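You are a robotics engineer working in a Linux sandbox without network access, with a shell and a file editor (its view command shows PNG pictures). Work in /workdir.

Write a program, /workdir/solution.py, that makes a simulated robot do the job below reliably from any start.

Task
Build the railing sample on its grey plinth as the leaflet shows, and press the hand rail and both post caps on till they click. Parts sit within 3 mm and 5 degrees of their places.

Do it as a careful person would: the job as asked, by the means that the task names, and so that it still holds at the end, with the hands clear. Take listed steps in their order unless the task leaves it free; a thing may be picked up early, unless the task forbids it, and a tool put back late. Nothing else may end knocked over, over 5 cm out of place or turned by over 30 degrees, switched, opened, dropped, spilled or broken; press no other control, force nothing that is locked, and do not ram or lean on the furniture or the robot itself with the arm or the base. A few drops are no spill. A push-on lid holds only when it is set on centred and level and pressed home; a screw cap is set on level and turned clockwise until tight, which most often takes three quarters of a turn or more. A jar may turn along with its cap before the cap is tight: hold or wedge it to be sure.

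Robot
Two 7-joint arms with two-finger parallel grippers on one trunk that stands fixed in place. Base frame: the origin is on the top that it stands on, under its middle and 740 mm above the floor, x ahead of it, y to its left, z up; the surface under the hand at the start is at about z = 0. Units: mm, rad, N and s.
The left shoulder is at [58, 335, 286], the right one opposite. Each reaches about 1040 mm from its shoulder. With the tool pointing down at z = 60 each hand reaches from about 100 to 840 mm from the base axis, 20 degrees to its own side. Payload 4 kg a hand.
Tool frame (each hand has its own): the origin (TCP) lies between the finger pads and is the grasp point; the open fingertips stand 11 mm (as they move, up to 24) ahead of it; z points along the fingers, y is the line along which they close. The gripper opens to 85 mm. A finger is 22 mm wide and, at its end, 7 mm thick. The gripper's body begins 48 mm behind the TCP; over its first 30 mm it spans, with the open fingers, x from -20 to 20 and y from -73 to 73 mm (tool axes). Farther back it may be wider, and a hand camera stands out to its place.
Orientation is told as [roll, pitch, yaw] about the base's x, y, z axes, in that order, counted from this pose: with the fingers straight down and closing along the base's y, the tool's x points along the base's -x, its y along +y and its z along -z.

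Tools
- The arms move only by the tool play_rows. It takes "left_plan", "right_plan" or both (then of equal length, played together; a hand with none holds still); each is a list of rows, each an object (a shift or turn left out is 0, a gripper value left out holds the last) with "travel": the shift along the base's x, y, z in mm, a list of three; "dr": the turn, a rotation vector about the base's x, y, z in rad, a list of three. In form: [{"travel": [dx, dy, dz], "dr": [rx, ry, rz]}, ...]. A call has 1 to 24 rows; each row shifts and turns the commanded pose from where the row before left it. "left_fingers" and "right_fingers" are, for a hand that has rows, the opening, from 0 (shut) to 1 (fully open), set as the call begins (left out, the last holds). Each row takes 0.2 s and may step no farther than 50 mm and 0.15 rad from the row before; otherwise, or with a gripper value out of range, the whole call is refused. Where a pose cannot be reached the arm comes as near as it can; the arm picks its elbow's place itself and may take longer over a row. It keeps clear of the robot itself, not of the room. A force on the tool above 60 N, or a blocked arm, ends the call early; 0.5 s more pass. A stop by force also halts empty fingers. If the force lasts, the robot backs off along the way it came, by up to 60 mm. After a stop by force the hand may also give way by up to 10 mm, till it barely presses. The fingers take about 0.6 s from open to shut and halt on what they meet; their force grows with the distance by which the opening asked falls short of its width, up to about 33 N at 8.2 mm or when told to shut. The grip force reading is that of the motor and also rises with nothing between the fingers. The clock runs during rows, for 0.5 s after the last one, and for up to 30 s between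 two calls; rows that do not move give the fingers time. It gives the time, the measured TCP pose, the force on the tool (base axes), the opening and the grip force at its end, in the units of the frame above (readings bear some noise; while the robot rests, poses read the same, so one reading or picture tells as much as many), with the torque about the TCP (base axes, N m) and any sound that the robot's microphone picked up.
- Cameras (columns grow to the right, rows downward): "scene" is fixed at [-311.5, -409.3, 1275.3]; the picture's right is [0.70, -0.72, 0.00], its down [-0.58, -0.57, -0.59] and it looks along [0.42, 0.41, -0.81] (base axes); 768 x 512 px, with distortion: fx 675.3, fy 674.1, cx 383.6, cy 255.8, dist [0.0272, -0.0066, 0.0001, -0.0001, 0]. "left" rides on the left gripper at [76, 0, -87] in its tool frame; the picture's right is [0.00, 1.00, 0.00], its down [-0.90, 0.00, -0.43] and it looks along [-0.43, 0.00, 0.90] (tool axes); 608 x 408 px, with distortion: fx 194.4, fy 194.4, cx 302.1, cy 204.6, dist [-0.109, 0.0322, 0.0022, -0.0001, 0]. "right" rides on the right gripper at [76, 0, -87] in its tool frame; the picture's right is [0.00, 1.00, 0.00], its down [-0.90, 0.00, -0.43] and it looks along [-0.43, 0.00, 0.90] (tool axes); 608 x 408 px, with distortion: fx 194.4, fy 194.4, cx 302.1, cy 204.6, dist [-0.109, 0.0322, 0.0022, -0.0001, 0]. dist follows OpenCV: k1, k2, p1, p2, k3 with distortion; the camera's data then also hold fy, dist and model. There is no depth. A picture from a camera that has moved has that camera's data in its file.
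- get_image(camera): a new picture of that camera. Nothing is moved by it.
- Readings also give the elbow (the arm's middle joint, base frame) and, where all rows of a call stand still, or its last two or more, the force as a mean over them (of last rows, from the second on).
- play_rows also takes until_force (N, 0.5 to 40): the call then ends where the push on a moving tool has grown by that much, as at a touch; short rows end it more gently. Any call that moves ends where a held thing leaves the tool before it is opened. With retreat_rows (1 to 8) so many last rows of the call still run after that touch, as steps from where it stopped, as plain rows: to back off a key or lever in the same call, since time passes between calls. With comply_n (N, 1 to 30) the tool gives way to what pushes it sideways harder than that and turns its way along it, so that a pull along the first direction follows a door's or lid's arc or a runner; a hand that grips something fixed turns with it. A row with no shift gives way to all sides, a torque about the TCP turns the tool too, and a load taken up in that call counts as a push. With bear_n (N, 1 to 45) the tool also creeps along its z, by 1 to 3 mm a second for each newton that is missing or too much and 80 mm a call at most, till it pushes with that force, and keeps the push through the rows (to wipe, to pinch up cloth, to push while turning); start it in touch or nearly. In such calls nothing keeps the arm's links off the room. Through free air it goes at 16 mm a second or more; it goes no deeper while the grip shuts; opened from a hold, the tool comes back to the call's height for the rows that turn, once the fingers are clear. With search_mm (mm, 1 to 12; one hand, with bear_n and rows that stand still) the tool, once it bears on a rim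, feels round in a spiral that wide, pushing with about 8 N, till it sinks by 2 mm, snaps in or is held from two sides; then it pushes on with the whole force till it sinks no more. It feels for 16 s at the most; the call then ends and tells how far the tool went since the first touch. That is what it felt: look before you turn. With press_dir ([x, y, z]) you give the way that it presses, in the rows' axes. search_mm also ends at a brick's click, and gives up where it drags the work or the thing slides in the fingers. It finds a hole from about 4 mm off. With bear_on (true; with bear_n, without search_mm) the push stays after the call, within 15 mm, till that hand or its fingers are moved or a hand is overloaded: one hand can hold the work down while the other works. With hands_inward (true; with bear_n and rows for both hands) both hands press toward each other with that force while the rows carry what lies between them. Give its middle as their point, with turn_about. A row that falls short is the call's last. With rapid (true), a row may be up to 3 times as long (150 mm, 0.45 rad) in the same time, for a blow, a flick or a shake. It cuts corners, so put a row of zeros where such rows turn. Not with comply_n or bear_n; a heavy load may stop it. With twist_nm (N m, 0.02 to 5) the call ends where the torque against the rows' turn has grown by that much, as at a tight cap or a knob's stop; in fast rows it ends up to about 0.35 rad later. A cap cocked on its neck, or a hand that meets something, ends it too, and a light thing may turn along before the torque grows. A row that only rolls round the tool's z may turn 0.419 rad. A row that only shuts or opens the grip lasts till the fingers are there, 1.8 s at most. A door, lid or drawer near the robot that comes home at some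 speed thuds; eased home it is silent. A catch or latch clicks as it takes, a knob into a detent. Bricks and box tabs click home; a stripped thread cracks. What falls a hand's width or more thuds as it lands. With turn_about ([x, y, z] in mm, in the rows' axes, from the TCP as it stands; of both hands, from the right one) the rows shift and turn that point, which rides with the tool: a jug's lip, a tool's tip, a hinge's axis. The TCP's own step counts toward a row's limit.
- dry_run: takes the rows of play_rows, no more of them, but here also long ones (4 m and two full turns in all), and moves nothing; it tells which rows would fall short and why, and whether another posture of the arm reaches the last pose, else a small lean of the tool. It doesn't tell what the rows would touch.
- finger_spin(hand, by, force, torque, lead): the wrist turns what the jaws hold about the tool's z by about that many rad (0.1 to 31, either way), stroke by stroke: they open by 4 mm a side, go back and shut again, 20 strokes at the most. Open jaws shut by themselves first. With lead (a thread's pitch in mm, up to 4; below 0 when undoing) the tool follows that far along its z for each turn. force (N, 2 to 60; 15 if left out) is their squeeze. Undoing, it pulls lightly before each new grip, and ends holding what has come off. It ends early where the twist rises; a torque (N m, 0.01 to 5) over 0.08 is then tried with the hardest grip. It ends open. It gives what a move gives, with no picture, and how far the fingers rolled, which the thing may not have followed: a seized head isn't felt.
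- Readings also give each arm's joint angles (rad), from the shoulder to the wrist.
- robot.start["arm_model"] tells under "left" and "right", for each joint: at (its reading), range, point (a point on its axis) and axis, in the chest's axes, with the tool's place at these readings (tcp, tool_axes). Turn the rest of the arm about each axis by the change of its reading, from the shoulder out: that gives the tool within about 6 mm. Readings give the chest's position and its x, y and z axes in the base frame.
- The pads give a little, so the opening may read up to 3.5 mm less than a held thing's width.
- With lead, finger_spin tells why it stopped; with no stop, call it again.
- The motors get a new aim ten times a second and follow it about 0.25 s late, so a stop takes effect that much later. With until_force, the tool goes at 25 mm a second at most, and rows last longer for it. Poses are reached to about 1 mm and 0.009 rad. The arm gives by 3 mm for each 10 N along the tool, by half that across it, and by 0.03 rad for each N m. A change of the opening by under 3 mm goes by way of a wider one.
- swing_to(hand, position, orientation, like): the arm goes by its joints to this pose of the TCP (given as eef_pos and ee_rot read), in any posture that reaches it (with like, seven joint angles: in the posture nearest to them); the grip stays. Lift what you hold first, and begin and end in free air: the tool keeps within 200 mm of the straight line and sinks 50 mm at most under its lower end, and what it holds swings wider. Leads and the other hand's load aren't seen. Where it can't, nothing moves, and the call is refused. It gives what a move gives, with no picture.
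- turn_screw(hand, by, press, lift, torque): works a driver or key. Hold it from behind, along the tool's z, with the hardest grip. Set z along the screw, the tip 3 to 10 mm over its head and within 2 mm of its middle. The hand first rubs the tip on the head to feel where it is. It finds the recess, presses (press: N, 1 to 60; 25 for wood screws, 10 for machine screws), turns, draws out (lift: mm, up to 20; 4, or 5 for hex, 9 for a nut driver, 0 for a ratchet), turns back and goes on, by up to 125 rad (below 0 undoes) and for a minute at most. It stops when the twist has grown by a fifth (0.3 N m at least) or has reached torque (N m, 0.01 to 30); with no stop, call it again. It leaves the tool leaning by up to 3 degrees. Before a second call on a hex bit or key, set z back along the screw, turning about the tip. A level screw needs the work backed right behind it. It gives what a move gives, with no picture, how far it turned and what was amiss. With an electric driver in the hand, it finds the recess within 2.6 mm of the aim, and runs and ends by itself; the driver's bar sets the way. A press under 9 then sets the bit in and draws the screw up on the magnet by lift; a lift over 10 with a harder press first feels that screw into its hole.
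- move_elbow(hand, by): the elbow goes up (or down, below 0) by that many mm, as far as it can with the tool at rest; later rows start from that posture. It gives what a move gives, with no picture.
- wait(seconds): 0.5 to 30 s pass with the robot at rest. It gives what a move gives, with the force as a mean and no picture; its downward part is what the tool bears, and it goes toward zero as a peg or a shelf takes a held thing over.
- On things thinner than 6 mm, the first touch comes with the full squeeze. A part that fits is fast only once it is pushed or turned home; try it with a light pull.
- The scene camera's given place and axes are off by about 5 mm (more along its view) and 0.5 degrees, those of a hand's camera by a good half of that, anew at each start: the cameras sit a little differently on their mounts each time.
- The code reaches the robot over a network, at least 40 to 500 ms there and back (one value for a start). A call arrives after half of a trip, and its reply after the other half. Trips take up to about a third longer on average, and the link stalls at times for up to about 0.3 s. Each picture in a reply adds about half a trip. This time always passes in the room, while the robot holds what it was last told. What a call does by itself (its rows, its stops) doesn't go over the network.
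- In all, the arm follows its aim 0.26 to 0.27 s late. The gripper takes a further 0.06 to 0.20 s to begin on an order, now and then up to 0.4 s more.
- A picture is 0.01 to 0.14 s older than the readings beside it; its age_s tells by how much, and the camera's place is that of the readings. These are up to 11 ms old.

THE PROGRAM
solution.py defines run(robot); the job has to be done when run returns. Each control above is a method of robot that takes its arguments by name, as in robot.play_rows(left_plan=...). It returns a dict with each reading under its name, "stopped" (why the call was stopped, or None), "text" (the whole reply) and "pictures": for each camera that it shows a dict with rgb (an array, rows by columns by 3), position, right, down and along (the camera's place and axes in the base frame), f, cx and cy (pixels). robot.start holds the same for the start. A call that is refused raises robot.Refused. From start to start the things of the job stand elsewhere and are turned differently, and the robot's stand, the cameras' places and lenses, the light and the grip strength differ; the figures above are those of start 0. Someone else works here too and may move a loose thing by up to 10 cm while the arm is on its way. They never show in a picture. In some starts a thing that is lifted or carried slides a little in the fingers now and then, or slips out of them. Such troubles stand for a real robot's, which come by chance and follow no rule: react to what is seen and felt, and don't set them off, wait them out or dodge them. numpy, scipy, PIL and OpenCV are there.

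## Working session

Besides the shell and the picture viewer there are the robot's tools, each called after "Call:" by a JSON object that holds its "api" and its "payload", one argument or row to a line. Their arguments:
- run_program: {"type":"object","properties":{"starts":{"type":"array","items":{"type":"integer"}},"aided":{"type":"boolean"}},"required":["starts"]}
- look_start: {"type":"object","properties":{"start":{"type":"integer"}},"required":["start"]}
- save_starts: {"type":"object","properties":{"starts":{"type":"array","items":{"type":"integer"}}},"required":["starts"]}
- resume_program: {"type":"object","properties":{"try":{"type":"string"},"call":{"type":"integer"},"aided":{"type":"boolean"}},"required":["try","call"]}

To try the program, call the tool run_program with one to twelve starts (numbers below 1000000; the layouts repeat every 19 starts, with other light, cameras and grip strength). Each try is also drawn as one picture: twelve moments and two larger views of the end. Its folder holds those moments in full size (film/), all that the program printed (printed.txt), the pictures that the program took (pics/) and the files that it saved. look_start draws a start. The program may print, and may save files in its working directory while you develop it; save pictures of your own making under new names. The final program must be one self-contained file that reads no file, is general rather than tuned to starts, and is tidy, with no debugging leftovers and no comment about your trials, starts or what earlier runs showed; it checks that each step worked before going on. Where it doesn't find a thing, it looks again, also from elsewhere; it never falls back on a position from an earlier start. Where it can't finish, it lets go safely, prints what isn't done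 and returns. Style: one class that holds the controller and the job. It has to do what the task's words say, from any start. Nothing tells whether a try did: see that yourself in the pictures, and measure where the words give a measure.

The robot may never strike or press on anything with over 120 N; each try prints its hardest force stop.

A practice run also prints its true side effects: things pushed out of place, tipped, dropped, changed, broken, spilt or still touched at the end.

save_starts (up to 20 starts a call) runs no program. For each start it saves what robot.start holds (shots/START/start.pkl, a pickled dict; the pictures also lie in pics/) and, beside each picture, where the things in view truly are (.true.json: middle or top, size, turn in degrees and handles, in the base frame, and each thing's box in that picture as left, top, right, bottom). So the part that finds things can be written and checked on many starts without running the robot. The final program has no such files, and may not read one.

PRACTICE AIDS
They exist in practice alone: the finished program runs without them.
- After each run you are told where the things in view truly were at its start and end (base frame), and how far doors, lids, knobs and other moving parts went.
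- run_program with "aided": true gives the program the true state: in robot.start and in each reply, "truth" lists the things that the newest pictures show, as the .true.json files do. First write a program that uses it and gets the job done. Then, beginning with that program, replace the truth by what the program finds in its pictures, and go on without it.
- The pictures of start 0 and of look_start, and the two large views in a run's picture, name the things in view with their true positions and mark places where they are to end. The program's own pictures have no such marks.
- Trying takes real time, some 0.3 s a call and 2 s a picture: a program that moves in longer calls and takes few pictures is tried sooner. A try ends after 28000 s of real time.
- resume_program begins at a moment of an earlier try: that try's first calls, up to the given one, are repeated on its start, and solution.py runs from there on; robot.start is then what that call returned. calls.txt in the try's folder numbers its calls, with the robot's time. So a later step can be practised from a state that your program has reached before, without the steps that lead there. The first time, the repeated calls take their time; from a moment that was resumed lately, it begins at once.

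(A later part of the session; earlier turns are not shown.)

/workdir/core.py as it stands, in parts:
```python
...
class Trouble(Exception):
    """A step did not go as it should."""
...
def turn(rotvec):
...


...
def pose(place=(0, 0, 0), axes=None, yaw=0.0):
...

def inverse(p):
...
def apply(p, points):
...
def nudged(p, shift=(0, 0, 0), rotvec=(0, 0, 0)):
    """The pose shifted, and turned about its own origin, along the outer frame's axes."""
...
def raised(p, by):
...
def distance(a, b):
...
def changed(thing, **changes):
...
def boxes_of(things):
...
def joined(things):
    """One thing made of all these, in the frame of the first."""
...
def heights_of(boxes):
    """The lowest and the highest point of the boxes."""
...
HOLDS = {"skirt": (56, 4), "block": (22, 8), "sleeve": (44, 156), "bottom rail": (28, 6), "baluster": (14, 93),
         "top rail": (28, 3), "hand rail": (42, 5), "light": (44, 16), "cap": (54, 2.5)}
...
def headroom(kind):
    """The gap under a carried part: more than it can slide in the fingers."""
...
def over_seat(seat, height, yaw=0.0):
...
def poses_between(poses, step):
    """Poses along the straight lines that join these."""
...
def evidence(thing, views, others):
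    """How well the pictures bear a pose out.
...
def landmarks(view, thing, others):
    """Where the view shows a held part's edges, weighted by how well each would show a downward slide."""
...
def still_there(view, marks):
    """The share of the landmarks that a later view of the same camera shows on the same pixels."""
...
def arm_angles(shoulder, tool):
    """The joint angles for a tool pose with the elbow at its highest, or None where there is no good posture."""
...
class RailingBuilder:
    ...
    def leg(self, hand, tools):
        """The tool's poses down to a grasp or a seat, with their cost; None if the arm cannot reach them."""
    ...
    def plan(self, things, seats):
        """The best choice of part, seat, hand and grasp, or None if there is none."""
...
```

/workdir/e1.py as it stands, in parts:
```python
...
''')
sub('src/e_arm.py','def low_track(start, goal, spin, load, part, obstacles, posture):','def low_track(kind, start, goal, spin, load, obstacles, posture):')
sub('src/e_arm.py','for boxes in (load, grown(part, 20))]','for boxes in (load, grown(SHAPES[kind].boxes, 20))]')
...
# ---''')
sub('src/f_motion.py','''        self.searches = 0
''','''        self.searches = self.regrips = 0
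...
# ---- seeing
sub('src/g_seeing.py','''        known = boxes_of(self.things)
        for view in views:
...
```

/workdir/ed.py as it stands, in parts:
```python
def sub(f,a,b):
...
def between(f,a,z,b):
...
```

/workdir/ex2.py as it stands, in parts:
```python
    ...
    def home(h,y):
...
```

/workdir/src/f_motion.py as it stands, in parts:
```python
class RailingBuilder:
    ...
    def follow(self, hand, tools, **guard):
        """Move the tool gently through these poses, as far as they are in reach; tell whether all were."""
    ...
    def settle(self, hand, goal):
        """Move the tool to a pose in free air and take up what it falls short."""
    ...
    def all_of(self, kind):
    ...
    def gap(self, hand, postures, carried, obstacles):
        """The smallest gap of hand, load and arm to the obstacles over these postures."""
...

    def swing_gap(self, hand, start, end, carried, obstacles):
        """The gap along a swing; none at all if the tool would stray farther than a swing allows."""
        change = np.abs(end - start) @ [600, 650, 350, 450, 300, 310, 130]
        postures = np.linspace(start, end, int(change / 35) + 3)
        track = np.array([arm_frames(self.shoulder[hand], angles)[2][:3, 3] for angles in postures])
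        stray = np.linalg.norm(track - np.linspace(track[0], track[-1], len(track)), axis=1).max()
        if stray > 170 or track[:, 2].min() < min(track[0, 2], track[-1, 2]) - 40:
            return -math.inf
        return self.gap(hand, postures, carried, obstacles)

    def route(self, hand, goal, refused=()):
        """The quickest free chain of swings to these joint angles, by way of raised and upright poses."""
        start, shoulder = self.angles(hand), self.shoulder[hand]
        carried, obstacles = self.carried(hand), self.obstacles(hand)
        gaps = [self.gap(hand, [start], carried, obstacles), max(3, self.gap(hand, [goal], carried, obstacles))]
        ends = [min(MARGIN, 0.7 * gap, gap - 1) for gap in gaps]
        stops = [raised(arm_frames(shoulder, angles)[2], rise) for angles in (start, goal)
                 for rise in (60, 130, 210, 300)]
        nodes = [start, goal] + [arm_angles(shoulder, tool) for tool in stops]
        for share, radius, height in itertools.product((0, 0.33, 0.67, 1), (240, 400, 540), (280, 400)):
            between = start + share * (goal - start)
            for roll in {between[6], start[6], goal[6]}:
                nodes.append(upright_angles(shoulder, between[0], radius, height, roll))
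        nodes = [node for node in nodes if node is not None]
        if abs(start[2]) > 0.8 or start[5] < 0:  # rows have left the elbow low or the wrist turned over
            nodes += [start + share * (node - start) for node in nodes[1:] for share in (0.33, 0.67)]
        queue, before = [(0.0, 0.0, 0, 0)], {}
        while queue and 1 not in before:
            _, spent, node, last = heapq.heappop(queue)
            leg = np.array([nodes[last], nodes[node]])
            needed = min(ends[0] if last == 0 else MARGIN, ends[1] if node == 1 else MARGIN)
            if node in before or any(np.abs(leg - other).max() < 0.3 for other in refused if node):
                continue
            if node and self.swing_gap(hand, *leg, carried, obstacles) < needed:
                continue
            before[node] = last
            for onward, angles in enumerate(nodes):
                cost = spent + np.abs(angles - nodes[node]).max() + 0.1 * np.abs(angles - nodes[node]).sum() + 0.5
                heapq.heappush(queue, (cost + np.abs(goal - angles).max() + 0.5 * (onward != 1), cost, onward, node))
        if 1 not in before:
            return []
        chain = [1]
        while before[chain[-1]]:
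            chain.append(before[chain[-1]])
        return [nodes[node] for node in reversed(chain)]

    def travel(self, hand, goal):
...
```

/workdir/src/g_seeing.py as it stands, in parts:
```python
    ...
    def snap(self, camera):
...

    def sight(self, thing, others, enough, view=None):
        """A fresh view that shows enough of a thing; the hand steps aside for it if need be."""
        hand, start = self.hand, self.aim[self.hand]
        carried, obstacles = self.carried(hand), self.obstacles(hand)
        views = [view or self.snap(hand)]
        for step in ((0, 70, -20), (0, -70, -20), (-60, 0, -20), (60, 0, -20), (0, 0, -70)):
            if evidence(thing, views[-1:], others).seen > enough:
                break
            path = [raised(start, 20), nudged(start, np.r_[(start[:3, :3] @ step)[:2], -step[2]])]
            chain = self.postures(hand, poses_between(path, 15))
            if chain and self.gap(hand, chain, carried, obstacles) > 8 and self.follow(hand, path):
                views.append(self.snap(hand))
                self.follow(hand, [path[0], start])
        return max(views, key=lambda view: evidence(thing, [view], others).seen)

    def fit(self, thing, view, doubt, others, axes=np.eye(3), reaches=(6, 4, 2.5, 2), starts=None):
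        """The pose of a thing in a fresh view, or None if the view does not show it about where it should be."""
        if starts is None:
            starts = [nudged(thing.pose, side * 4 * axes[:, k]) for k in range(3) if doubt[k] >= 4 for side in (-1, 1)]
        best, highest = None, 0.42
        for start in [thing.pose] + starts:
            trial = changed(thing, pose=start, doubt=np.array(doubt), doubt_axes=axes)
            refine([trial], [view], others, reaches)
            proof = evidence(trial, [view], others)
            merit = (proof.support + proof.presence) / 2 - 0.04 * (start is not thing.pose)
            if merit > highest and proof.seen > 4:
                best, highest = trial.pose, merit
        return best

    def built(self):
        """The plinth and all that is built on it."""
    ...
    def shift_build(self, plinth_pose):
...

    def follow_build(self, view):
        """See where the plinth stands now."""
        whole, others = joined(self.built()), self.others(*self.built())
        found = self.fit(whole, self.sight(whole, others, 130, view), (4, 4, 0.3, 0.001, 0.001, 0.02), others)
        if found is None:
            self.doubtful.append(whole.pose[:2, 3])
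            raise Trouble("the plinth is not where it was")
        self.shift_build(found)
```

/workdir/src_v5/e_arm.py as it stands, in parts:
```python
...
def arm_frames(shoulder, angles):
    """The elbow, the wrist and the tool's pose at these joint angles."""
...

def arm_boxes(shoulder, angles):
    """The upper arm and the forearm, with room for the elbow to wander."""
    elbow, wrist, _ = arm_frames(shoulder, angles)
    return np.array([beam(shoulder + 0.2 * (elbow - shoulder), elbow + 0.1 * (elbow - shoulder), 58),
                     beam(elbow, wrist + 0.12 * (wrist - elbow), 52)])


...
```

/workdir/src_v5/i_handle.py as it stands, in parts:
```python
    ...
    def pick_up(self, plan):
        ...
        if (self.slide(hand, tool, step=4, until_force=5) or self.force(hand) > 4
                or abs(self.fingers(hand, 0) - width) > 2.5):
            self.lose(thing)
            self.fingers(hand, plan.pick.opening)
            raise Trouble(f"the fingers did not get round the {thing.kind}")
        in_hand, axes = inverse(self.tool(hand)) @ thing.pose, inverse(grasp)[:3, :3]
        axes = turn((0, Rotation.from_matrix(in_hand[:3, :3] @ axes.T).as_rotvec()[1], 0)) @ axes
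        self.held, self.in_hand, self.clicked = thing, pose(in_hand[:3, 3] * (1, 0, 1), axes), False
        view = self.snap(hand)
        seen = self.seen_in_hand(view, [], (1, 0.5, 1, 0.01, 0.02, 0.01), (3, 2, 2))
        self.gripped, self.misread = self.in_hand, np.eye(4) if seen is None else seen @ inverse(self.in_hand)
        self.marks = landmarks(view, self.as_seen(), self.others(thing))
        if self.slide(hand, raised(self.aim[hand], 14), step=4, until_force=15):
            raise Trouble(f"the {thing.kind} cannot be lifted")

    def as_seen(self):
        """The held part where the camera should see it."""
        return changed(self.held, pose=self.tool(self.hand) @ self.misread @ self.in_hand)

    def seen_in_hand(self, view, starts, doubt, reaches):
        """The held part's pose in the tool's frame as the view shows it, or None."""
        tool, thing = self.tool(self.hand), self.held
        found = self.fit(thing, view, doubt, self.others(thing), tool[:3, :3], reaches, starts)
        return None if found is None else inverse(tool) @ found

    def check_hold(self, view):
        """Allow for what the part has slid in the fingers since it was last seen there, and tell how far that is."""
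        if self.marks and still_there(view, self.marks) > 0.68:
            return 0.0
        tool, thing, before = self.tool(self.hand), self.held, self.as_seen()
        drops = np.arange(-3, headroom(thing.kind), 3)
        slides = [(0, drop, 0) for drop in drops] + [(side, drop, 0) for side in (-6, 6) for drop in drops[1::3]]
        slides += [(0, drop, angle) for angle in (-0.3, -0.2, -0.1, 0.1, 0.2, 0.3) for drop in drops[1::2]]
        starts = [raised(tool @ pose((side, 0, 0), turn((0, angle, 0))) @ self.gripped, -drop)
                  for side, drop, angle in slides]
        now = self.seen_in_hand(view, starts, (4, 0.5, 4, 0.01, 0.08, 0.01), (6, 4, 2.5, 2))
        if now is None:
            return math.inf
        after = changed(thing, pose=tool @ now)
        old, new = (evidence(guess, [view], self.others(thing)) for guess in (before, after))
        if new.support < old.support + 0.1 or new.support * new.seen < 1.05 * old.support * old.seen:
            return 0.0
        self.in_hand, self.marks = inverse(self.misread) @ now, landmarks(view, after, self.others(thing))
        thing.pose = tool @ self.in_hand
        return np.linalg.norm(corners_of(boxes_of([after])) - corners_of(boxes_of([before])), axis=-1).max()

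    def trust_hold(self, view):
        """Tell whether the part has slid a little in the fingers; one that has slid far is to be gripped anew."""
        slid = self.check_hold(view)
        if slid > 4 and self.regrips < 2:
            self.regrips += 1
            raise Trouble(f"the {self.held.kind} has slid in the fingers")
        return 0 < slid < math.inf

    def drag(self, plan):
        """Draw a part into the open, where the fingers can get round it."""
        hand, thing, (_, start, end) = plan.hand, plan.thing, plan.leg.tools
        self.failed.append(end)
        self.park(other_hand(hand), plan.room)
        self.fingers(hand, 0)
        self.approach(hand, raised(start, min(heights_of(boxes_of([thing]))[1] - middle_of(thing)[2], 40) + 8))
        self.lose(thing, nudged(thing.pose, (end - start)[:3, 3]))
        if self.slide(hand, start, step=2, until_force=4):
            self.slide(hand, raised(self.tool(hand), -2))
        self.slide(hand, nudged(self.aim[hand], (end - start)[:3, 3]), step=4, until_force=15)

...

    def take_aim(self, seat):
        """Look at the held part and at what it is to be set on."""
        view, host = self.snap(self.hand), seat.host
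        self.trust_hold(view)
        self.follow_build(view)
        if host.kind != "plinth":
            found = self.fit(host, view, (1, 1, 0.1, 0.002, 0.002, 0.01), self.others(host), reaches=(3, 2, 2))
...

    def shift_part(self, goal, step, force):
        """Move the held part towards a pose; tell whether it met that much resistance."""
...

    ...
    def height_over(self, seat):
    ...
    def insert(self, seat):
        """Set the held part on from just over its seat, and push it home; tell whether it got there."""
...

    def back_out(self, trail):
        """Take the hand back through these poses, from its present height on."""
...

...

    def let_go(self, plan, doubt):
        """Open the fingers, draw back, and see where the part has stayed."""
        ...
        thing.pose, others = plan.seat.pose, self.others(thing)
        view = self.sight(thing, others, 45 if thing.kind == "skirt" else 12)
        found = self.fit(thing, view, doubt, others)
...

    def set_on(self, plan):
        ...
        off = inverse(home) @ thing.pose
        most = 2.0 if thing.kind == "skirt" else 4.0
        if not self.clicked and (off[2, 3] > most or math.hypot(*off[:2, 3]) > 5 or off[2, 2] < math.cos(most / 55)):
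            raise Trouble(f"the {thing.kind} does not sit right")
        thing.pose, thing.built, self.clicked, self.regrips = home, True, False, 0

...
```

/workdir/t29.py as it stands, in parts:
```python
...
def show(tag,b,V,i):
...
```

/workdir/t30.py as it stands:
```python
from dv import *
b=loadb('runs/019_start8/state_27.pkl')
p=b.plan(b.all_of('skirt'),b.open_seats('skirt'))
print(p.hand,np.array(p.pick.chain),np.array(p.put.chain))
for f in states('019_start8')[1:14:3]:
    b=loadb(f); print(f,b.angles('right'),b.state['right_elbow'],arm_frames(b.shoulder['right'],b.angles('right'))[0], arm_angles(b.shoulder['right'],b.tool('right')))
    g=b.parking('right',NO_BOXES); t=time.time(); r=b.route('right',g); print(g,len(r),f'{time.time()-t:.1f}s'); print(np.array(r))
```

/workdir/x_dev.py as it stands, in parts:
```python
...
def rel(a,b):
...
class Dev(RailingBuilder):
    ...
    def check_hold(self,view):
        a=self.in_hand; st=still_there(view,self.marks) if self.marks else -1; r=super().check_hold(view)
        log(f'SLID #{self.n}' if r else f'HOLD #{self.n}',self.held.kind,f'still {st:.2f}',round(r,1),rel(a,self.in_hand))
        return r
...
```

```bash
cd /workdir && python - <<'E'
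from ed import *
sub('src/f_motion.py',"""        if abs(start[2]) > 0.8 or start[5] < 0:  # rows have left the elbow low or the wrist turned over
            nodes += [start + share * (node - start) for node in nodes[1:] for share in (0.33, 0.67)]
""","")
between('src/f_motion.py','    def swing_gap(','    def route(','''    def swing_gap(self, hand, start, end, carried, obstacles):
        """The gap along a swing; none at all if the tool would dip on its way."""
        postures, track = swing_path(self.shoulder[hand], start, end)
        if track[:, 2].min() < min(track[0, 2], track[-1, 2]) - 40:
            return -math.inf
        return self.gap(hand, postures, carried, obstacles)

''')
sub('src/f_motion.py',"""        chain = [1]
        while before[chain[-1]]:
            chain.append(before[chain[-1]])
        return [nodes[node] for node in reversed(chain)]
""","""        chain, node = [], 1
        while node:
            chain, node = swing_stops(shoulder, nodes[before[node]], nodes[node]) + chain, before[node]
        return chain
""")
sub('src/e_arm.py','''def arm_boxes(shoulder''','''def swing_path(shoulder, start, end):
    """The postures on a swing, and the tool's places in them."""
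    postures = np.linspace(start, end, int(np.abs(end - start) @ [600, 650, 350, 450, 300, 310, 130] / 35) + 3)
    return postures, np.array([arm_frames(shoulder, angles)[2][:3, 3] for angles in postures])


def swing_stops(shoulder, start, end):
    """The ends of the pieces into which a swing has to be cut, for the tool to stray no farther than it may."""
    track, middle = swing_path(shoulder, start, end)[1], (start + end) / 2
    if np.linalg.norm(track - np.linspace(track[0], track[-1], len(track)), axis=1).max() < 170:
        return [end]
    return swing_stops(shoulder, start, middle) + swing_stops(shoulder, middle, end)


def arm_boxes(shoulder''')
E
python build.py x_dev.py && python t30.py
```

```text
right [[ 0.84  0.63  0.    2.09  0.84  0.69 -2.45]
 [ 0.84  0.73  0.    2.1   0.96  0.62 -2.6 ]
 [ 0.84  0.58  0.    2.08  0.79  0.73 -2.38]] [[ 0.97  0.78  0.    1.24  0.41  0.74 -0.86]
 [ 0.97  0.95  0.    1.34  0.59  0.51 -1.07]
 [ 0.97  0.86  0.    1.3   0.49  0.62 -0.95]]
runs/019_start8/state_74.pkl [ 0.48  1.54  1.82  1.27  1.44 -1.33 -2.97] [438.7, -148.5, 303.5] [ 433.59 -136.5   297.6 ] [ 0.97  0.86  0.    1.29  0.48  0.62 -0.95]
[-1.3   0.01  0.    1.55  0.    1.58 -2.8 ] 0 8.8s
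[]
runs/019_start8/state_77.pkl [ 0.54  1.34  1.92  1.09  1.57 -1.48 -3.04] [419.7, -129.4, 387.7] [ 410.82 -118.34  382.16] [ 0.98  0.72  0.    1.11  0.34  0.91 -0.75]
[-1.3   0.01  0.    1.55  0.    1.58 -2.8 ] 3 4.6s
[[-0.07  0.58  0.96  1.41  0.79  0.06 -2.92]
 [-0.69 -0.18  0.    1.72  0.    1.6  -2.8 ]
 [-1.3   0.01  0.    1.55  0.    1.58 -2.8 ]]
runs/019_start8/state_81.pkl [ 0.58  1.3   2.    1.01  1.54 -1.58 -3.06] [406.8, -120.6, 403.6] [ 399.03 -107.46  398.46] [ 0.98  0.69  0.    1.04  0.32  1.01 -0.7 ]
[-1.3   0.01  0.    1.55  0.    1.58 -2.8 ] 4 4.7s
[[-0.05  0.56  1.    1.37  0.77  0.01 -2.93]
 [-0.36  0.19  0.5   1.54  0.39  0.81 -2.87]
 [-0.68 -0.18  0.    1.72  0.    1.6  -2.8 ]
 [-1.3   0.01  0.    1.55  0.    1.58 -2.8 ]]
runs/019_start8/state_85.pkl [ 0.59  1.28  2.    0.99  1.55 -1.59 -3.06] [402.5, -121.3, 411.2] [ 395.77 -107.19  407.36] [ 0.98  0.68  0.    1.01  0.31  1.04 -0.68]
[-1.3   0.01  0.    1.55  0.    1.58 -2.8 ] 4 4.8s
[[-0.05  0.55  1.    1.35  0.78  0.01 -2.93]
 [-0.36  0.19  0.5   1.54  0.39  0.8  -2.87]
 [-0.68 -0.18  0.    1.72  0.    1.6  -2.8 ]
 [-1.3   0.01  0.    1.55  0.    1.58 -2.8 ]]
```

```bash
cd /workdir && for r in 019_start1 019_start3 019_start13 019_start15; do echo == $r; awk '/PICK .* bottom rail/{p=1} /PICK .* baluster/{p=0} p' runs/$r/log.txt | awk '/HOLD|SLID/{q=1} q' | cut -c1-150 | head -28; done
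```

```text
== 019_start1
HOLD #259 bottom rail still 0.87 0.0 (0.0 0.0 0.0)(0.0 0.0 0.0)
  #259 fit plinth (0.3 -0.5 0.2)(-0.0 0.0 -0.2) sup 0.79 gaps 0.00 seen 138
  #260 560s  l uf=4 d=(0.5 0.3 0.2) > (386.9 119.9 105.6) F(0.9 -0.2 -2.0) w 27.8 
  #261 565s  l uf=4 d=(0.1 0.0 0.0) > (387.7 120.1 106.0) F(0.9 0.2 -2.2) w 27.8 
  #262 566s  l uf=6 d=(0.0 0.0 -6.0) > (387.6 120.2 99.4) F(-0.2 0.3 -2.4) w 27.8 
  #263 567s  l uf=6 d=(-0.4 -0.2 0.4) > (387.3 119.6 100.2) F(-1.0 -0.5 -2.6) w 27.8 
  #264 568s  l uf=6 d=(-0.1 0.4 -0.4) > (387.6 120.8 100.2) F(-0.3 0.9 -0.6) w 27.8 
  #265 572s  l uf=2 d=(-0.4 -0.8 -24.4) > (387.0 119.9 82.5) F(0.6 0.2 -1.9) w 27.8 TOUCH
  #266 574s  l uf=10 d=(0.2 0.1 -11.7) > (387.0 119.9 82.0) F(0.8 -0.2 -1.7) w 27.8 TOUCH
INSERT #266 bottom rail True (-0.2 0.3 0.2)(0.3 0.1 0.2) clicked False
  #267 575s  l fingers=44 > (387.0 119.8 82.0) F(0.5 1.1 0.8) w 44.3 
  #268 577s  l d=(0.0 -0.1 60.0) > (387.2 119.5 142.3) F(-0.4 0.2 -0.8) w 44.3 
  #269 fit bottom rail (-0.5 0.3 -0.0)(-0.1 -0.2 0.1) sup 0.90 gaps 0.00 seen 141
  #269 fit plinth (-0.4 0.3 0.0)(-0.0 -0.0 0.1) sup 0.83 gaps 0.00 seen 156
SITS #269 bottom rail (-0.0 -0.0 -0.1)(-0.1 -0.2 0.0) True
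== 019_start3
HOLD #248 bottom rail still 0.96 0.0 (0.0 0.0 0.0)(0.0 0.0 0.0)
  #249 629s  l uf=5 d=(0.0 0.0 -44.0) > (215.7 335.2 32.1) F(-0.8 0.9 1.5) w 27.8 TOUCH
  #250 632s  l fingers=44 > (216.0 335.1 32.3) F(0.7 -0.8 0.3) w 44.2 
  #251 634s  l d=(0.3 -0.1 100.2) > (215.2 334.8 133.3) F(0.8 -0.3 -1.0) w 44.2 
  #252 fit bottom rail (-0.2 -1.0 0.0)(-0.0 -0.0 0.4) sup 0.89 gaps 0.00 seen 120
PICK #252 bottom rail right (210.8 340.6 0.0) pitch 0.0 open 44 44 to (386.9 120.9 51.7) cost 7.0 cpu 74
  #253 641s sw l  > (219.0 335.8 193.1) F(0.5 -0.6 0.1) w 44.2 
  #254 645s sw l  > (168.0 498.6 450.3) F(0.9 -0.2 0.5) w 44.2 
  #255 647s  r fingers=44 > (145.5 -638.1 400.2) F(0.0 -0.2 0.0) w 43.8 
  #256 656s sw r  > (267.5 -208.8 400.2) F(-0.2 -0.1 0.4) w 43.8 
  #257 660s sw r  > (228.3 323.4 126.9) F(0.2 -0.5 0.0) w 43.8 
  #258 fit bottom rail (0.6 0.1 0.0)(0.0 -0.0 0.1) sup 0.92 gaps 0.00 seen 139
  #259 666s  r uf=6 d=(-0.4 0.4 -70.0) > (227.4 323.6 56.5) F(0.4 0.2 0.5) w 43.8 
  #260 667s  r uf=6 d=(0.8 -0.3 0.6) > (228.9 323.3 57.5) F(-0.2 -0.5 -0.3) w 43.8 
  #261 668s  r uf=6 d=(-0.7 0.0 -0.4) > (228.4 323.4 57.1) F(1.1 -0.3 0.5) w 43.8 
  #262 671s  r uf=5 d=(0.0 0.0 -27.1) > (228.6 323.0 29.5) F(0.5 -0.6 -0.2) w 43.8 
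  #263 672s  r fingers=0 > (228.3 323.0 30.0) F(-0.2 0.3 -0.3) w 28.1 
  #264 fit bottom rail (0.3 -0.0 0.1)(0.1 -0.3 0.0) sup 0.83 gaps 0.00 seen 100
  #265 675s  r uf=15 d=(0.0 0.0 14.0) > (228.2 323.0 43.9) F(0.2 -0.3 -1.8) w 28.1 
  #266 682s  r d=(152.5 -205.7 61.9) > (381.1 116.6 105.1) F(-0.1 0.6 -1.3) w 28.1 
  #267 686s  r d=(15.9 -20.0 170.8) > (397.3 96.4 276.9) F(0.8 0.2 -1.9) w 28.1 
  #268 694s  r uf=4 d=(0.0 0.0 -171.0) > (397.1 96.7 106.3) F(0.8 0.1 -2.6) w 28.1 
HOLD #269 bottom rail still 0.98 0.0 (0.0 0.0 0.0)(0.0 0.0 0.0)
  #270 698s  r d=(-23.5 55.3 20.0) > (372.3 153.0 125.5) F(1.1 0.0 -2.3) w 28.1 
  #272 702s  r d=(23.5 -55.3 -20.0) > (396.4 97.0 105.0) F(0.2 0.2 -2.1) w 28.1 
  #272 fit plinth (-0.1 0.1 0.2)(0.0 0.0 -0.1) sup 0.69 gaps 0.00 seen 182
  #273 704s  r uf=4 d=(-0.1 -0.1 0.2) > (396.4 97.0 105.4) F(-0.3 0.4 -1.4) w 28.1 
  #274 708s  r uf=4 d=(-9.9 -2.0 0.0) > (386.8 94.9 106.6) F(-0.4 -0.2 -2.4) w 28.1 
== 019_start13
HOLD #261 bottom rail still 0.96 0.0 (0.0 0.0 0.0)(0.0 0.0 0.0)
  #262 480s  l d=(-23.3 55.3 20.0) > (312.1 577.2 124.9) F(-0.1 -0.6 -2.1) w 27.9 
  #264 482s  l d=(23.3 -55.3 -20.0) > (335.5 521.5 106.3) F(-0.5 -0.5 -2.3) w 27.9 
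  #265 484s  l d=(23.3 -55.2 20.0) > (358.4 465.9 125.7) F(0.2 0.3 -1.7) w 27.9 
  #267 486s  l d=(-23.3 55.2 -20.0) > (335.7 520.6 105.2) F(-0.6 0.4 -2.5) w 27.9 
  #267 fit plinth (-0.1 -0.5 -0.0)(-0.0 0.0 -0.3) sup 0.62 gaps 0.00 seen 201
  #268 488s  l uf=4 d=(0.5 -0.1 -0.0) > (335.9 520.6 105.5) F(0.6 0.6 -2.7) w 27.9 
  #269 492s  l uf=4 d=(0.4 0.1 0.0) > (335.8 521.3 105.8) F(-0.8 0.1 -1.9) w 27.9 
  #270 493s  l uf=6 d=(0.0 0.0 -6.0) > (335.2 521.0 100.2) F(-0.2 -0.5 -2.3) w 27.9 
  #271 494s  l uf=6 d=(1.7 0.2 -0.5) > (337.6 521.5 99.4) F(0.3 -0.7 -1.4) w 27.9 
  #272 498s  l uf=2 d=(0.0 0.0 -24.0) > (337.4 521.6 81.4) F(-0.1 -0.5 -1.8) w 27.9 TOUCH
  #273 500s  l uf=10 d=(-0.5 -0.4 -10.7) > (337.8 521.3 81.1) F(-0.7 0.8 -1.1) w 27.9 TOUCH
INSERT #273 bottom rail True (0.1 -0.9 -0.6)(-0.1 -0.1 0.2) clicked False
  #274 501s  l fingers=44 > (337.8 521.3 81.1) F(0.1 -0.5 -0.4) w 44.4 
  #275 503s  l d=(0.0 0.0 60.0) > (337.9 521.4 141.5) F(0.2 0.8 0.4) w 44.4 
  #276 fit bottom rail (0.1 0.3 -0.8)(0.2 -0.3 0.1) sup 0.94 gaps 0.00 seen 142
  #276 fit plinth (-0.4 0.5 0.0)(0.0 -0.0 0.4) sup 0.84 gaps 0.00 seen 155
SITS #276 bottom rail (0.5 -0.2 -0.8)(0.2 -0.3 -0.3) True
== 019_start15
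HOLD #247 bottom rail still 0.95 0.0 (0.0 0.0 0.0)(0.0 0.0 0.0)
  #248 478s  l d=(23.4 -55.2 20.0) > (390.6 159.6 124.1) F(0.0 0.0 -2.0) w 27.8 
  #250 480s  l d=(-23.4 55.2 -20.0) > (366.2 214.1 104.2) F(0.8 -0.2 -2.2) w 27.8 
  #250 fit plinth (0.2 -0.4 0.3)(-0.0 -0.0 -0.1) sup 0.71 gaps 0.00 seen 183
  #251 481s  l uf=4 d=(0.4 0.2 0.3) > (367.7 214.2 104.8) F(0.2 1.4 -2.6) w 27.8 
  #252 486s  l uf=4 d=(19.0 3.8 0.0) > (386.7 217.9 105.7) F(-1.2 0.4 -2.4) w 27.8 
  #253 486s  l uf=6 d=(0.0 0.0 -6.0) > (386.9 218.1 99.2) F(-0.8 0.6 -1.6) w 27.8 
  #254 487s  l uf=6 d=(-0.5 0.0 0.0) > (386.6 218.2 98.6) F(0.1 0.2 -1.3) w 27.8 
  #255 492s  l uf=2 d=(0.0 0.0 -24.0) > (386.0 218.8 82.2) F(-0.3 0.4 -2.8) w 27.8 TOUCH
  #256 493s  l uf=10 d=(0.4 -0.7 -12.0) > (386.3 218.1 81.9) F(0.2 -1.3 -1.7) w 27.8 TOUCH
INSERT #256 bottom rail True (-0.0 0.0 0.7)(-0.1 0.0 0.1) clicked False
  #257 494s  l fingers=44 > (386.1 218.1 81.8) F(-0.6 0.7 -0.2) w 44.5 
  #258 496s  l d=(-0.2 0.0 59.9) > (386.6 218.1 143.2) F(-0.2 -0.8 0.0) w 44.5 
  #259 fit bottom rail (-0.3 0.4 0.4)(-0.2 -0.1 0.1) sup 0.93 gaps 0.00 seen 133
  #259 fit plinth (0.1 -0.1 0.0)(-0.0 -0.0 0.3) sup 0.86 gaps 0.00 seen 130
SITS #259 bottom rail (-0.4 0.5 0.3)(-0.1 -0.1 -0.2) True
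```

```bash
cd /workdir && for r in 019_start3 019_start4 019_start5 019_start6 019_start9 019_start12 019_start14; do echo == $r; awk '/PICK .* bottom rail/{p=1} /PICK .* baluster/{p=0} p' runs/$r/log.txt | grep -E "uf=4|TROUBLE|INSERT|fit plinth|PROBE|uf=8" | cut -c1-130 | head -14; done
```

```text
== 019_start3
  #268 694s  r uf=4 d=(0.0 0.0 -171.0) > (397.1 96.7 106.3) F(0.8 0.1 -2.6) w 28.1 
  #272 fit plinth (-0.1 0.1 0.2)(0.0 0.0 -0.1) sup 0.69 gaps 0.00 seen 182
  #273 704s  r uf=4 d=(-0.1 -0.1 0.2) > (396.4 97.0 105.4) F(-0.3 0.4 -1.4) w 28.1 
  #274 708s  r uf=4 d=(-9.9 -2.0 0.0) > (386.8 94.9 106.6) F(-0.4 -0.2 -2.4) w 28.1 
INSERT #279 bottom rail True (0.5 -0.1 0.1)(0.1 -0.2 0.2) clicked False
  #282 fit plinth (-0.2 -0.0 0.1)(-0.0 0.0 0.1) sup 0.87 gaps 0.00 seen 146
== 019_start4
  #240 512s  l uf=4 d=(0.0 0.0 -171.0) > (387.7 171.0 105.8) F(-0.4 0.3 -2.2) w 28.0 
  #241 fit plinth (-0.1 0.3 0.3)(0.0 -0.0 -0.1) sup 0.79 gaps 0.00 seen 132
  #242 514s  l uf=4 d=(-0.3 -0.1 0.3) > (387.9 170.9 106.1) F(-0.2 0.1 -2.2) w 28.0 
  #243 518s  l uf=4 d=(0.2 0.1 0.0) > (387.2 170.7 106.3) F(0.1 0.4 -3.2) w 28.0 
INSERT #246 bottom rail True (-0.9 -0.5 0.2)(-0.0 0.1 0.0) clicked False
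  #249 fit plinth (0.2 0.0 -0.1)(-0.0 -0.0 -0.0) sup 0.83 gaps 0.00 seen 160
== 019_start5
  #211 498s  l uf=4 d=(0.0 0.0 -171.0) > (365.7 116.5 106.8) F(0.0 1.1 -2.2) w 27.9 
  #215 fit plinth (-0.1 -0.0 0.1)(-0.1 -0.0 -0.1) sup 0.74 gaps 0.00 seen 177
  #216 505s  l uf=4 d=(0.1 -0.1 0.2) > (365.8 116.7 106.6) F(0.5 -1.0 -2.1) w 27.9 
  #217 510s  l uf=4 d=(19.8 4.1 0.0) > (385.2 120.7 106.4) F(-0.4 -1.3 -2.7) w 27.9 
INSERT #221 bottom rail True (0.2 -0.6 -0.4)(-0.0 0.1 0.1) clicked False
  #227 fit plinth (0.3 0.3 -0.1)(0.0 0.0 -0.0) sup 0.77 gaps 0.00 seen 156
== 019_start6
  #284 548s  l uf=4 d=(0.0 0.0 -171.0) > (385.4 469.9 106.8) F(-0.7 -0.1 -1.3) w 28.3 
  #285 fit plinth (0.4 -0.1 -0.1)(-0.0 -0.0 0.0) sup 0.81 gaps 0.00 seen 136
  #286 550s  l uf=4 d=(0.1 0.4 -0.1) > (386.5 470.8 107.6) F(0.3 -0.5 -1.2) w 28.3 
  #287 555s  l uf=4 d=(-0.2 -0.0 0.0) > (386.9 470.9 106.9) F(0.2 0.6 -2.8) w 28.3 
INSERT #291 bottom rail True (-0.4 0.3 -0.4)(-0.0 -0.2 -0.0) clicked False
  #294 fit plinth (-0.7 0.0 -0.1)(-0.0 -0.0 0.1) sup 0.83 gaps 0.00 seen 166
== 019_start9
  #320 682s  l uf=4 d=(0.0 0.0 -171.0) > (384.7 169.5 103.3) F(-0.3 0.0 -2.6) w 28.0 
  #327 fit plinth (0.4 -1.1 0.3)(0.0 0.0 -0.5) sup 0.70 gaps 0.00 seen 187
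  #328 693s  l uf=4 d=(1.1 0.5 0.3) > (385.9 170.5 103.6) F(-0.2 -0.4 -0.8) w 28.0 
  #329 698s  l uf=4 d=(0.3 0.0 0.0) > (385.3 170.8 104.2) F(0.1 -1.1 -3.2) w 28.0 
  #334 704s  l uf=4 d=(-0.6 1.3 2.5) > (387.1 171.7 91.8) F(0.8 -0.5 -2.6) w 28.0 
  #336 707s  l uf=4 d=(0.3 -2.9 1.1) > (387.4 169.9 90.5) F(-1.5 2.5 -2.1) w 28.0 
  #338 711s  l uf=4 d=(-1.6 0.8 2.6) > (386.1 169.8 90.3) F(-0.6 0.1 -1.7) w 28.0 
PROBE #339 bottom rail at 8.9 True (-0.0 1.3 -0.0)(-0.0 0.0 -0.0)
INSERT #341 bottom rail True (-1.1 -0.3 0.8)(-0.2 0.0 0.2) clicked False
  #344 fit plinth (-0.7 0.6 0.0)(-0.0 -0.0 0.4) sup 0.80 gaps 0.00 seen 151
== 019_start12
  #337 624s  l uf=4 d=(0.0 0.0 -171.0) > (338.0 320.2 105.1) F(-0.5 -0.2 -2.0) w 27.8 
  #338 fit plinth (-0.6 -0.8 0.1)(0.0 -0.0 0.1) sup 0.74 gaps 0.00 seen 131
  #339 626s  l uf=4 d=(0.8 -0.7 0.1) > (338.4 319.1 104.6) F(0.1 0.0 -2.4) w 27.8 
  #340 631s  l uf=4 d=(-0.3 -0.1 0.0) > (338.7 320.2 102.9) F(0.4 -0.3 -1.8) w 27.8 
INSERT #345 bottom rail True (-1.2 1.5 -0.8)(0.2 -0.0 -0.2) clicked False
  #348 fit plinth (-0.1 0.4 -0.1)(-0.0 0.0 -0.1) sup 0.79 gaps 0.00 seen 155
== 019_start14
  #361 906s  l uf=4 d=(0.0 0.0 -171.0) > (329.0 139.9 106.5) F(-0.4 0.0 -0.8) w 28.4 
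  #368 fit plinth (-0.6 0.4 0.2)(-0.0 -0.0 -0.1) sup 0.56 gaps 0.00 seen 189
  #369 916s  l uf=4 d=(-0.4 -0.6 0.2) > (327.7 139.8 107.6) F(-0.3 -0.2 -3.0) w 28.4 
  #370 919s  l uf=4 d=(7.8 1.6 0.0) > (333.3 140.2 108.7) F(1.1 -0.2 -2.2) w 28.4 TOUCH
  #371 922s  l uf=8 d=(3.5 -0.6 -1.8) > (339.9 140.3 107.0) F(6.1 3.1 -0.4) w 32.3 
  #372 926s  l uf=8 d=(-7.8 -1.6 0.0) > (328.6 137.0 106.2) F(0.1 0.3 -2.3) w 28.3 
  #374 932s  l uf=8 d=(7.8 1.6 0.0) > (340.7 140.7 106.7) F(5.6 2.0 -1.1) w 32.1 
  #375 936s  l uf=8 d=(-11.7 -2.7 0.2) > (324.3 136.8 106.1) F(-0.3 0.2 -2.5) w 28.0 
  #376 943s  l uf=8 d=(4.7 1.2 171.8) > (328.9 135.7 277.9) F(0.5 -0.4 -2.7) w 28.0 
TROUBLE #376 the bottom rail has slid in the fingers at (328.9 135.7 277.9)
  #397 990s  l uf=4 d=(0.0 0.0 -171.0) > (335.7 121.5 108.4) F(-0.5 0.0 -2.4) w 28.1 
  #401 fit plinth (1.0 0.1 -0.2)(0.0 -0.0 -0.1) sup 0.71 gaps 0.00 seen 138
  #402 996s  l uf=4 d=(-0.1 1.0 -0.2) > (336.9 122.5 107.5) F(-1.1 -0.5 -3.1) w 28.1 
  #403 999s  l uf=4 d=(-0.5 0.1 0.0) > (335.0 122.0 106.8) F(0.0 -0.4 -2.4) w 28.1 TOUCH
```

```bash
cd /workdir && python - <<'E'
from ed import *
# refused pieces
sub('src/f_motion.py',"""            if node in before or any(np.abs(leg - other).max() < 0.3 for other in refused if node):
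                continue
            if node and self.swing_gap(hand, *leg, carried, obstacles) < needed:
                continue
            before[node] = last
""","""            if node in before or node and self.swing_gap(hand, *leg, carried, obstacles) < needed:
                continue
            stops = [leg[0]] + swing_stops(shoulder, *leg)
            if node and any(np.abs(piece - other).max() < 0.3 for piece in zip(stops, stops[1:]) for other in refused):
                continue
            chains[node] = chains.get(last, []) + stops[1:] if node else []
""")
sub('src/f_motion.py',"""        if 1 not in before:
            return []
        chain, node = [], 1
        while node:
            chain, node = swing_stops(shoulder, nodes[before[node]], nodes[node]) + chain, before[node]
        return chain
""","""        return chains.get(1, [])
""")
sub('src/f_motion.py',"""        queue, before = [(0.0, 0.0, 0, 0)], {}
        while queue and 1 not in before:""","""        queue, chains = [(0.0, 0.0, 0, 0)], {}
        while queue and 1 not in chains:""")
sub('src/f_motion.py',"if node in before or node and","if node in chains or node and")
sub('src/f_motion.py',"chains.get(last, []) + stops","chains[last] + stops")
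sub('src/f_motion.py',"""        stops = [raised(arm_frames(shoulder, angles)[2], rise) for angles in (start, goal)
                 for rise in (60, 130, 210, 300)]
        nodes = [start, goal] + [arm_angles(shoulder, tool) for tool in stops]
""","""        nodes = [start, goal] + [arm_angles(shoulder, raised(arm_frames(shoulder, angles)[2], rise))
                                 for angles in (start, goal) for rise in (60, 130, 210, 300)]
""")

between('src/g_seeing.py','    def sight(','    def fit(','''    def past_load(self, view):
        """The view, with what the hand holds counted among the things that block it."""
        return changed(view, own_boxes=np.vstack([view.own_boxes, boxes_of([self.held] if self.held else [])]))

    def sight(self, thing, others, enough, view):
        """The view, or another that shows more of a thing if it shows too little; the hand steps aside for that."""
        hand, start = self.hand, self.aim[self.hand]
        carried, obstacles = self.carried(hand), self.obstacles(hand)
        views = [view]
        for step in ((0, 70, -20), (0, -70, -20), (-60, 0, -20), (60, 0, -20), (0, 0, -70)):
            if evidence(thing, views[-1:], others).seen > enough:
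                break
            path = [raised(start, 20), nudged(start, np.r_[(start[:3, :3] @ step)[:2], -step[2]])]
            chain = self.postures(hand, poses_between(path, 15))
            if chain and self.gap(hand, chain, carried, obstacles) > 8 and self.follow(hand, path):
                views.append(self.past_load(self.snap(hand)))
                self.follow(hand, [path[0], start])
        return max(views, key=lambda view: evidence(thing, [view], others).seen)

''')
between('src/g_seeing.py','    def follow_build(',None,'''    def follow_build(self, view, thorough=False):
        """See where the plinth stands now: close to where it was, or else by a better look; tell if it took that."""
        whole, others, view = joined(self.built()), self.others(*self.built(), self.held), self.past_load(view)
        found = self.fit(whole, view, (1.5, 1.5, 0.3, 0.001, 0.001, 0.004), others, reaches=(4, 2.5, 2))
        thorough |= found is None or evidence(changed(whole, pose=found), [view], others).support < 0.6
        if thorough:
            found = self.fit(whole, self.sight(whole, others, 130, view), (4, 4, 0.3, 0.001, 0.001, 0.02), others)
        if found is None:
            self.doubtful.append(whole.pose[:2, 3])
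            raise Trouble("the plinth is not where it was")
        self.shift_build(found)
        return thorough
''')
between('src/i_handle.py','    def as_seen(','    def drag(','''    def as_seen(self):
        """The held part where the camera should see it."""
        return changed(self.held, pose=self.tool(self.hand) @ self.misread @ self.in_hand)

    def seen_slid(self, view, swivelled):
        """The held part's pose in the view, if it has slid straight down, or also swivelled between the pads."""
        tool, thing = self.tool(self.hand), self.as_seen()
        drops = np.arange(-3, headroom(thing.kind), 3)
        slides, doubt, axes = [(0, drop, 0) for drop in drops], (0.3, 0.3, 4, 0.003, 0.003, 0.003), np.eye(3)
        if swivelled:
            slides = [(side, drop, 0) for side in (-6, 0, 6) for drop in drops[1::3]]
            slides += [(0, drop, angle) for angle in (-0.3, -0.2, -0.1, 0.1, 0.2, 0.3) for drop in drops[1::2]]
            doubt, axes = (4, 0.5, 4, 0.01, 0.08, 0.01), tool[:3, :3]
        starts = [raised(tool @ pose((side, 0, 0), turn((0, angle, 0))) @ self.misread @ self.gripped, -drop)
                  for side, drop, angle in slides]
        return self.fit(thing, view, doubt, self.others(self.held), axes, starts=starts)

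    def check_hold(self, view):
        """Allow for what the held part has slid in the fingers: tell whether it has, or None if it does not show."""
        if self.marks and still_there(view, self.marks) > 0.68:
            return False
        tool, others, best = self.tool(self.hand), self.others(self.held), self.as_seen()
        old, slid = evidence(best, [view], others), None
        for found in (self.seen_slid(view, swivelled) for swivelled in (False, True)):
            if found is not None:
                new, slid = evidence(changed(best, pose=found), [view], others), bool(slid)
                if new.support > old.support + 0.1 and new.support * new.seen > 1.05 * old.support * old.seen:
                    best.pose, old, slid = found, new, True
        if slid:
            self.in_hand, self.marks = inverse(tool @ self.misread) @ best.pose, landmarks(view, best, others)
            self.held.pose = tool @ self.in_hand
        return slid

    def hold_is_poor(self):
        """Whether the held part has slid halfway out of the fingers, or hangs askew in them."""
        thing, gripped = self.held, self.tool(self.hand) @ self.gripped
        drop = gripped[2, 3] - thing.pose[2, 3]
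        skew = apply(raised(gripped, -drop), thing.shape.points) - apply(thing.pose, thing.shape.points)
        overlap = heights_of(thing.shape.boxes)[1] - HOLDS[thing.kind][1]
        return drop > overlap / 2 or np.linalg.norm(skew, axis=1).max() > 8

    def trust_hold(self, view):
        """Tell whether the part has slid a little in the fingers; one that has slid far is to be gripped anew."""
        slid = self.check_hold(view)
        if (slid is None or self.hold_is_poor()) and self.regrips < 2:
            self.regrips += 1
            raise Trouble(f"the {self.held.kind} has slid in the fingers")
        return slid

''')
sub('src/i_handle.py','''        view = self.snap(hand)
        seen = self.seen_in_hand(view, [], (1, 0.5, 1, 0.01, 0.02, 0.01), (3, 2, 2))
        self.gripped, self.misread = self.in_hand, np.eye(4) if seen is None else seen @ inverse(self.in_hand)
''','''        view, tool = self.snap(hand), self.tool(hand)
        seen = self.fit(thing, view, (1, 0.5, 1, 0.01, 0.02, 0.01), self.others(thing), tool[:3, :3], (3, 2, 2))
        self.gripped = self.in_hand
        self.misread = np.eye(4) if seen is None else inverse(tool) @ seen @ inverse(self.in_hand)
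''')
between('src/i_handle.py','    def take_aim(','    def shift_part(','''    def take_aim(self, seat, thorough):
        """Look at the held part and at what it is to be set on."""
        view, host = self.snap(self.hand), seat.host
        self.trust_hold(view)
        if self.follow_build(view, thorough):
            view = self.snap(self.hand)
            self.trust_hold(view)
        if host.kind != "plinth":
            found = self.fit(host, view, (1, 1, 0.1, 0.002, 0.002, 0.01), self.others(host), reaches=(3, 2, 2))
            host.pose = host.pose if found is None else found
        seat.pose = host.pose @ seat.offset

''')
between('src/i_handle.py','    def back_out(','    def let_go(','''    def turn_in(self, seat, height, yaw):
        """Turn a rail that hangs askew between the posts into line, shifted lengthwise if one of its ends catches."""
        aimed = seat.pose
        for shift in (0, 1.5, -1.5, 3, -3):
            seat.pose = aimed @ pose((shift, 0, 0))
            self.settle(self.hand, over_seat(seat, height, yaw) @ inverse(self.in_hand))
            if not self.shift_part(over_seat(seat, height), 4, 4):
                return True
            self.shift_part(over_seat(seat, height, yaw), 4, 8)
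        return False

    def back_out(self, seat, way):
        """Take the held part back along its way in, from its present height on."""
        for step in itertools.dropwhile(lambda step: step[0] < self.height_over(seat) + 3, way[::-1]):
            self.shift_part(over_seat(seat, *step), 5, 8)

    def work_in(self, seat, way):
        """Take the held part from over its seat along its way in; back out if it does not get home."""
        try:
            if len(way) > 1 and self.height_over(seat) > way[1][0] + 20:
                self.shift_part(over_seat(seat, *way[1]), 6, 4)
            for thorough in (False, True):
                self.take_aim(seat, thorough)
                if (len(way) == 1 or self.turn_in(seat, *way[1])) and self.insert(seat):
                    return
                blocked = self.height_over(seat)
                self.back_out(seat, way[1:] or way)
            for skirt in self.all_of("skirt") if self.held.kind == "sleeve" and blocked < 25 else ():
                skirt.built &= distance(skirt.pose, seat.pose) > 20  # it is in the way, and has to be set anew
            raise Trouble(f"the {self.held.kind} does not go on")
        except Trouble:
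            if self.held is not None:
                self.back_out(seat, way)
            raise

''')
sub('src/i_handle.py','''45 if thing.kind == "skirt" else 12)''','''45 if thing.kind == "skirt" else 12, self.snap(plan.hand))''')
sub('src/i_handle.py','''        most = 2.0 if thing.kind == "skirt" else 4.0
        if not self.clicked and (off[2, 3] > most or math.hypot(*off[:2, 3]) > 5 or off[2, 2] < math.cos(most / 55)):
''','''        if not self.clicked and (off[2, 3] > 3.5 or math.hypot(*off[:2, 3]) > 5 or off[2, 2] < math.cos(0.075)):
''')
sub('x_dev.py',"round(r,1),rel(a,self.in_hand))","r,rel(a,self.in_hand))")
E
grep -n "in_hand = \|in_hand, " src/*.py | head -20; python build.py x_dev.py
```

```text
src/f_motion.py:18:        self.in_hand = self.gripped = None  # the held part's pose in the tool's frame: now, and when it was gripped
src/h_plan.py:199:            track = low_track(thing.kind, self.aim[hand] @ self.in_hand, goal, roll + wrap(spin[2] - roll),
src/i_handle.py:27:        in_hand, axes = inverse(self.tool(hand)) @ thing.pose, inverse(grasp)[:3, :3]
src/i_handle.py:29:        self.held, self.in_hand, self.clicked = thing, pose(in_hand[:3, 3] * (1, 0, 1), axes), False
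src/i_handle.py:67:            self.in_hand, self.marks = inverse(tool @ self.misread) @ best.pose, landmarks(view, best, others)
```

```bash
cd /workdir && grep -l "open_seats" t*.py; wc -l t1[0-9].py t2[0-9].py | tail -22; cat t13.py | head -60
```

```text
t10.py
t12.py
t28.py
t30.py
   29 t10.py
   15 t11.py
   11 t12.py
   15 t13.py
   19 t14.py
    7 t15.py
   17 t16.py
    9 t17.py
    8 t18.py
   10 t19.py
    8 t20.py
    7 t21.py
   26 t22.py
   28 t23.py
   21 t24.py
   33 t25.py
    9 t26.py
    8 t27.py
    5 t28.py
   10 t29.py
  295 total
from dv import *
out=pickle.load(open('runs/016_start0/hand.pkl','rb'))
ims=[]
for v,tool in out:
    sc=3
    im=cv2.resize((v.image[:,:,::-1]*1.3).clip(0,255).astype(np.uint8),None,fx=sc,fy=sc,interpolation=cv2.INTER_CUBIC)
    C=corners_of(placed(hand_boxes(85),tool))
    for c in C:
        u=project(v,c)[0]
        for i in range(8):
            for j in range(i):
                if np.abs(CORNERS[i]-CORNERS[j]).sum()==2: cv2.line(im,tuple(((u[i]+.5)*sc).astype(int)),tuple(((u[j]+.5)*sc).astype(int)),(0,0,255),1,cv2.LINE_AA)
    ims.append(im[50*sc:400*sc,200*sc:420*sc][::-1,::-1].copy())
    print(apply(inverse(tool),v.camera[:3,3]))
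mont(ims,3,'v/m.png',0.9)
```

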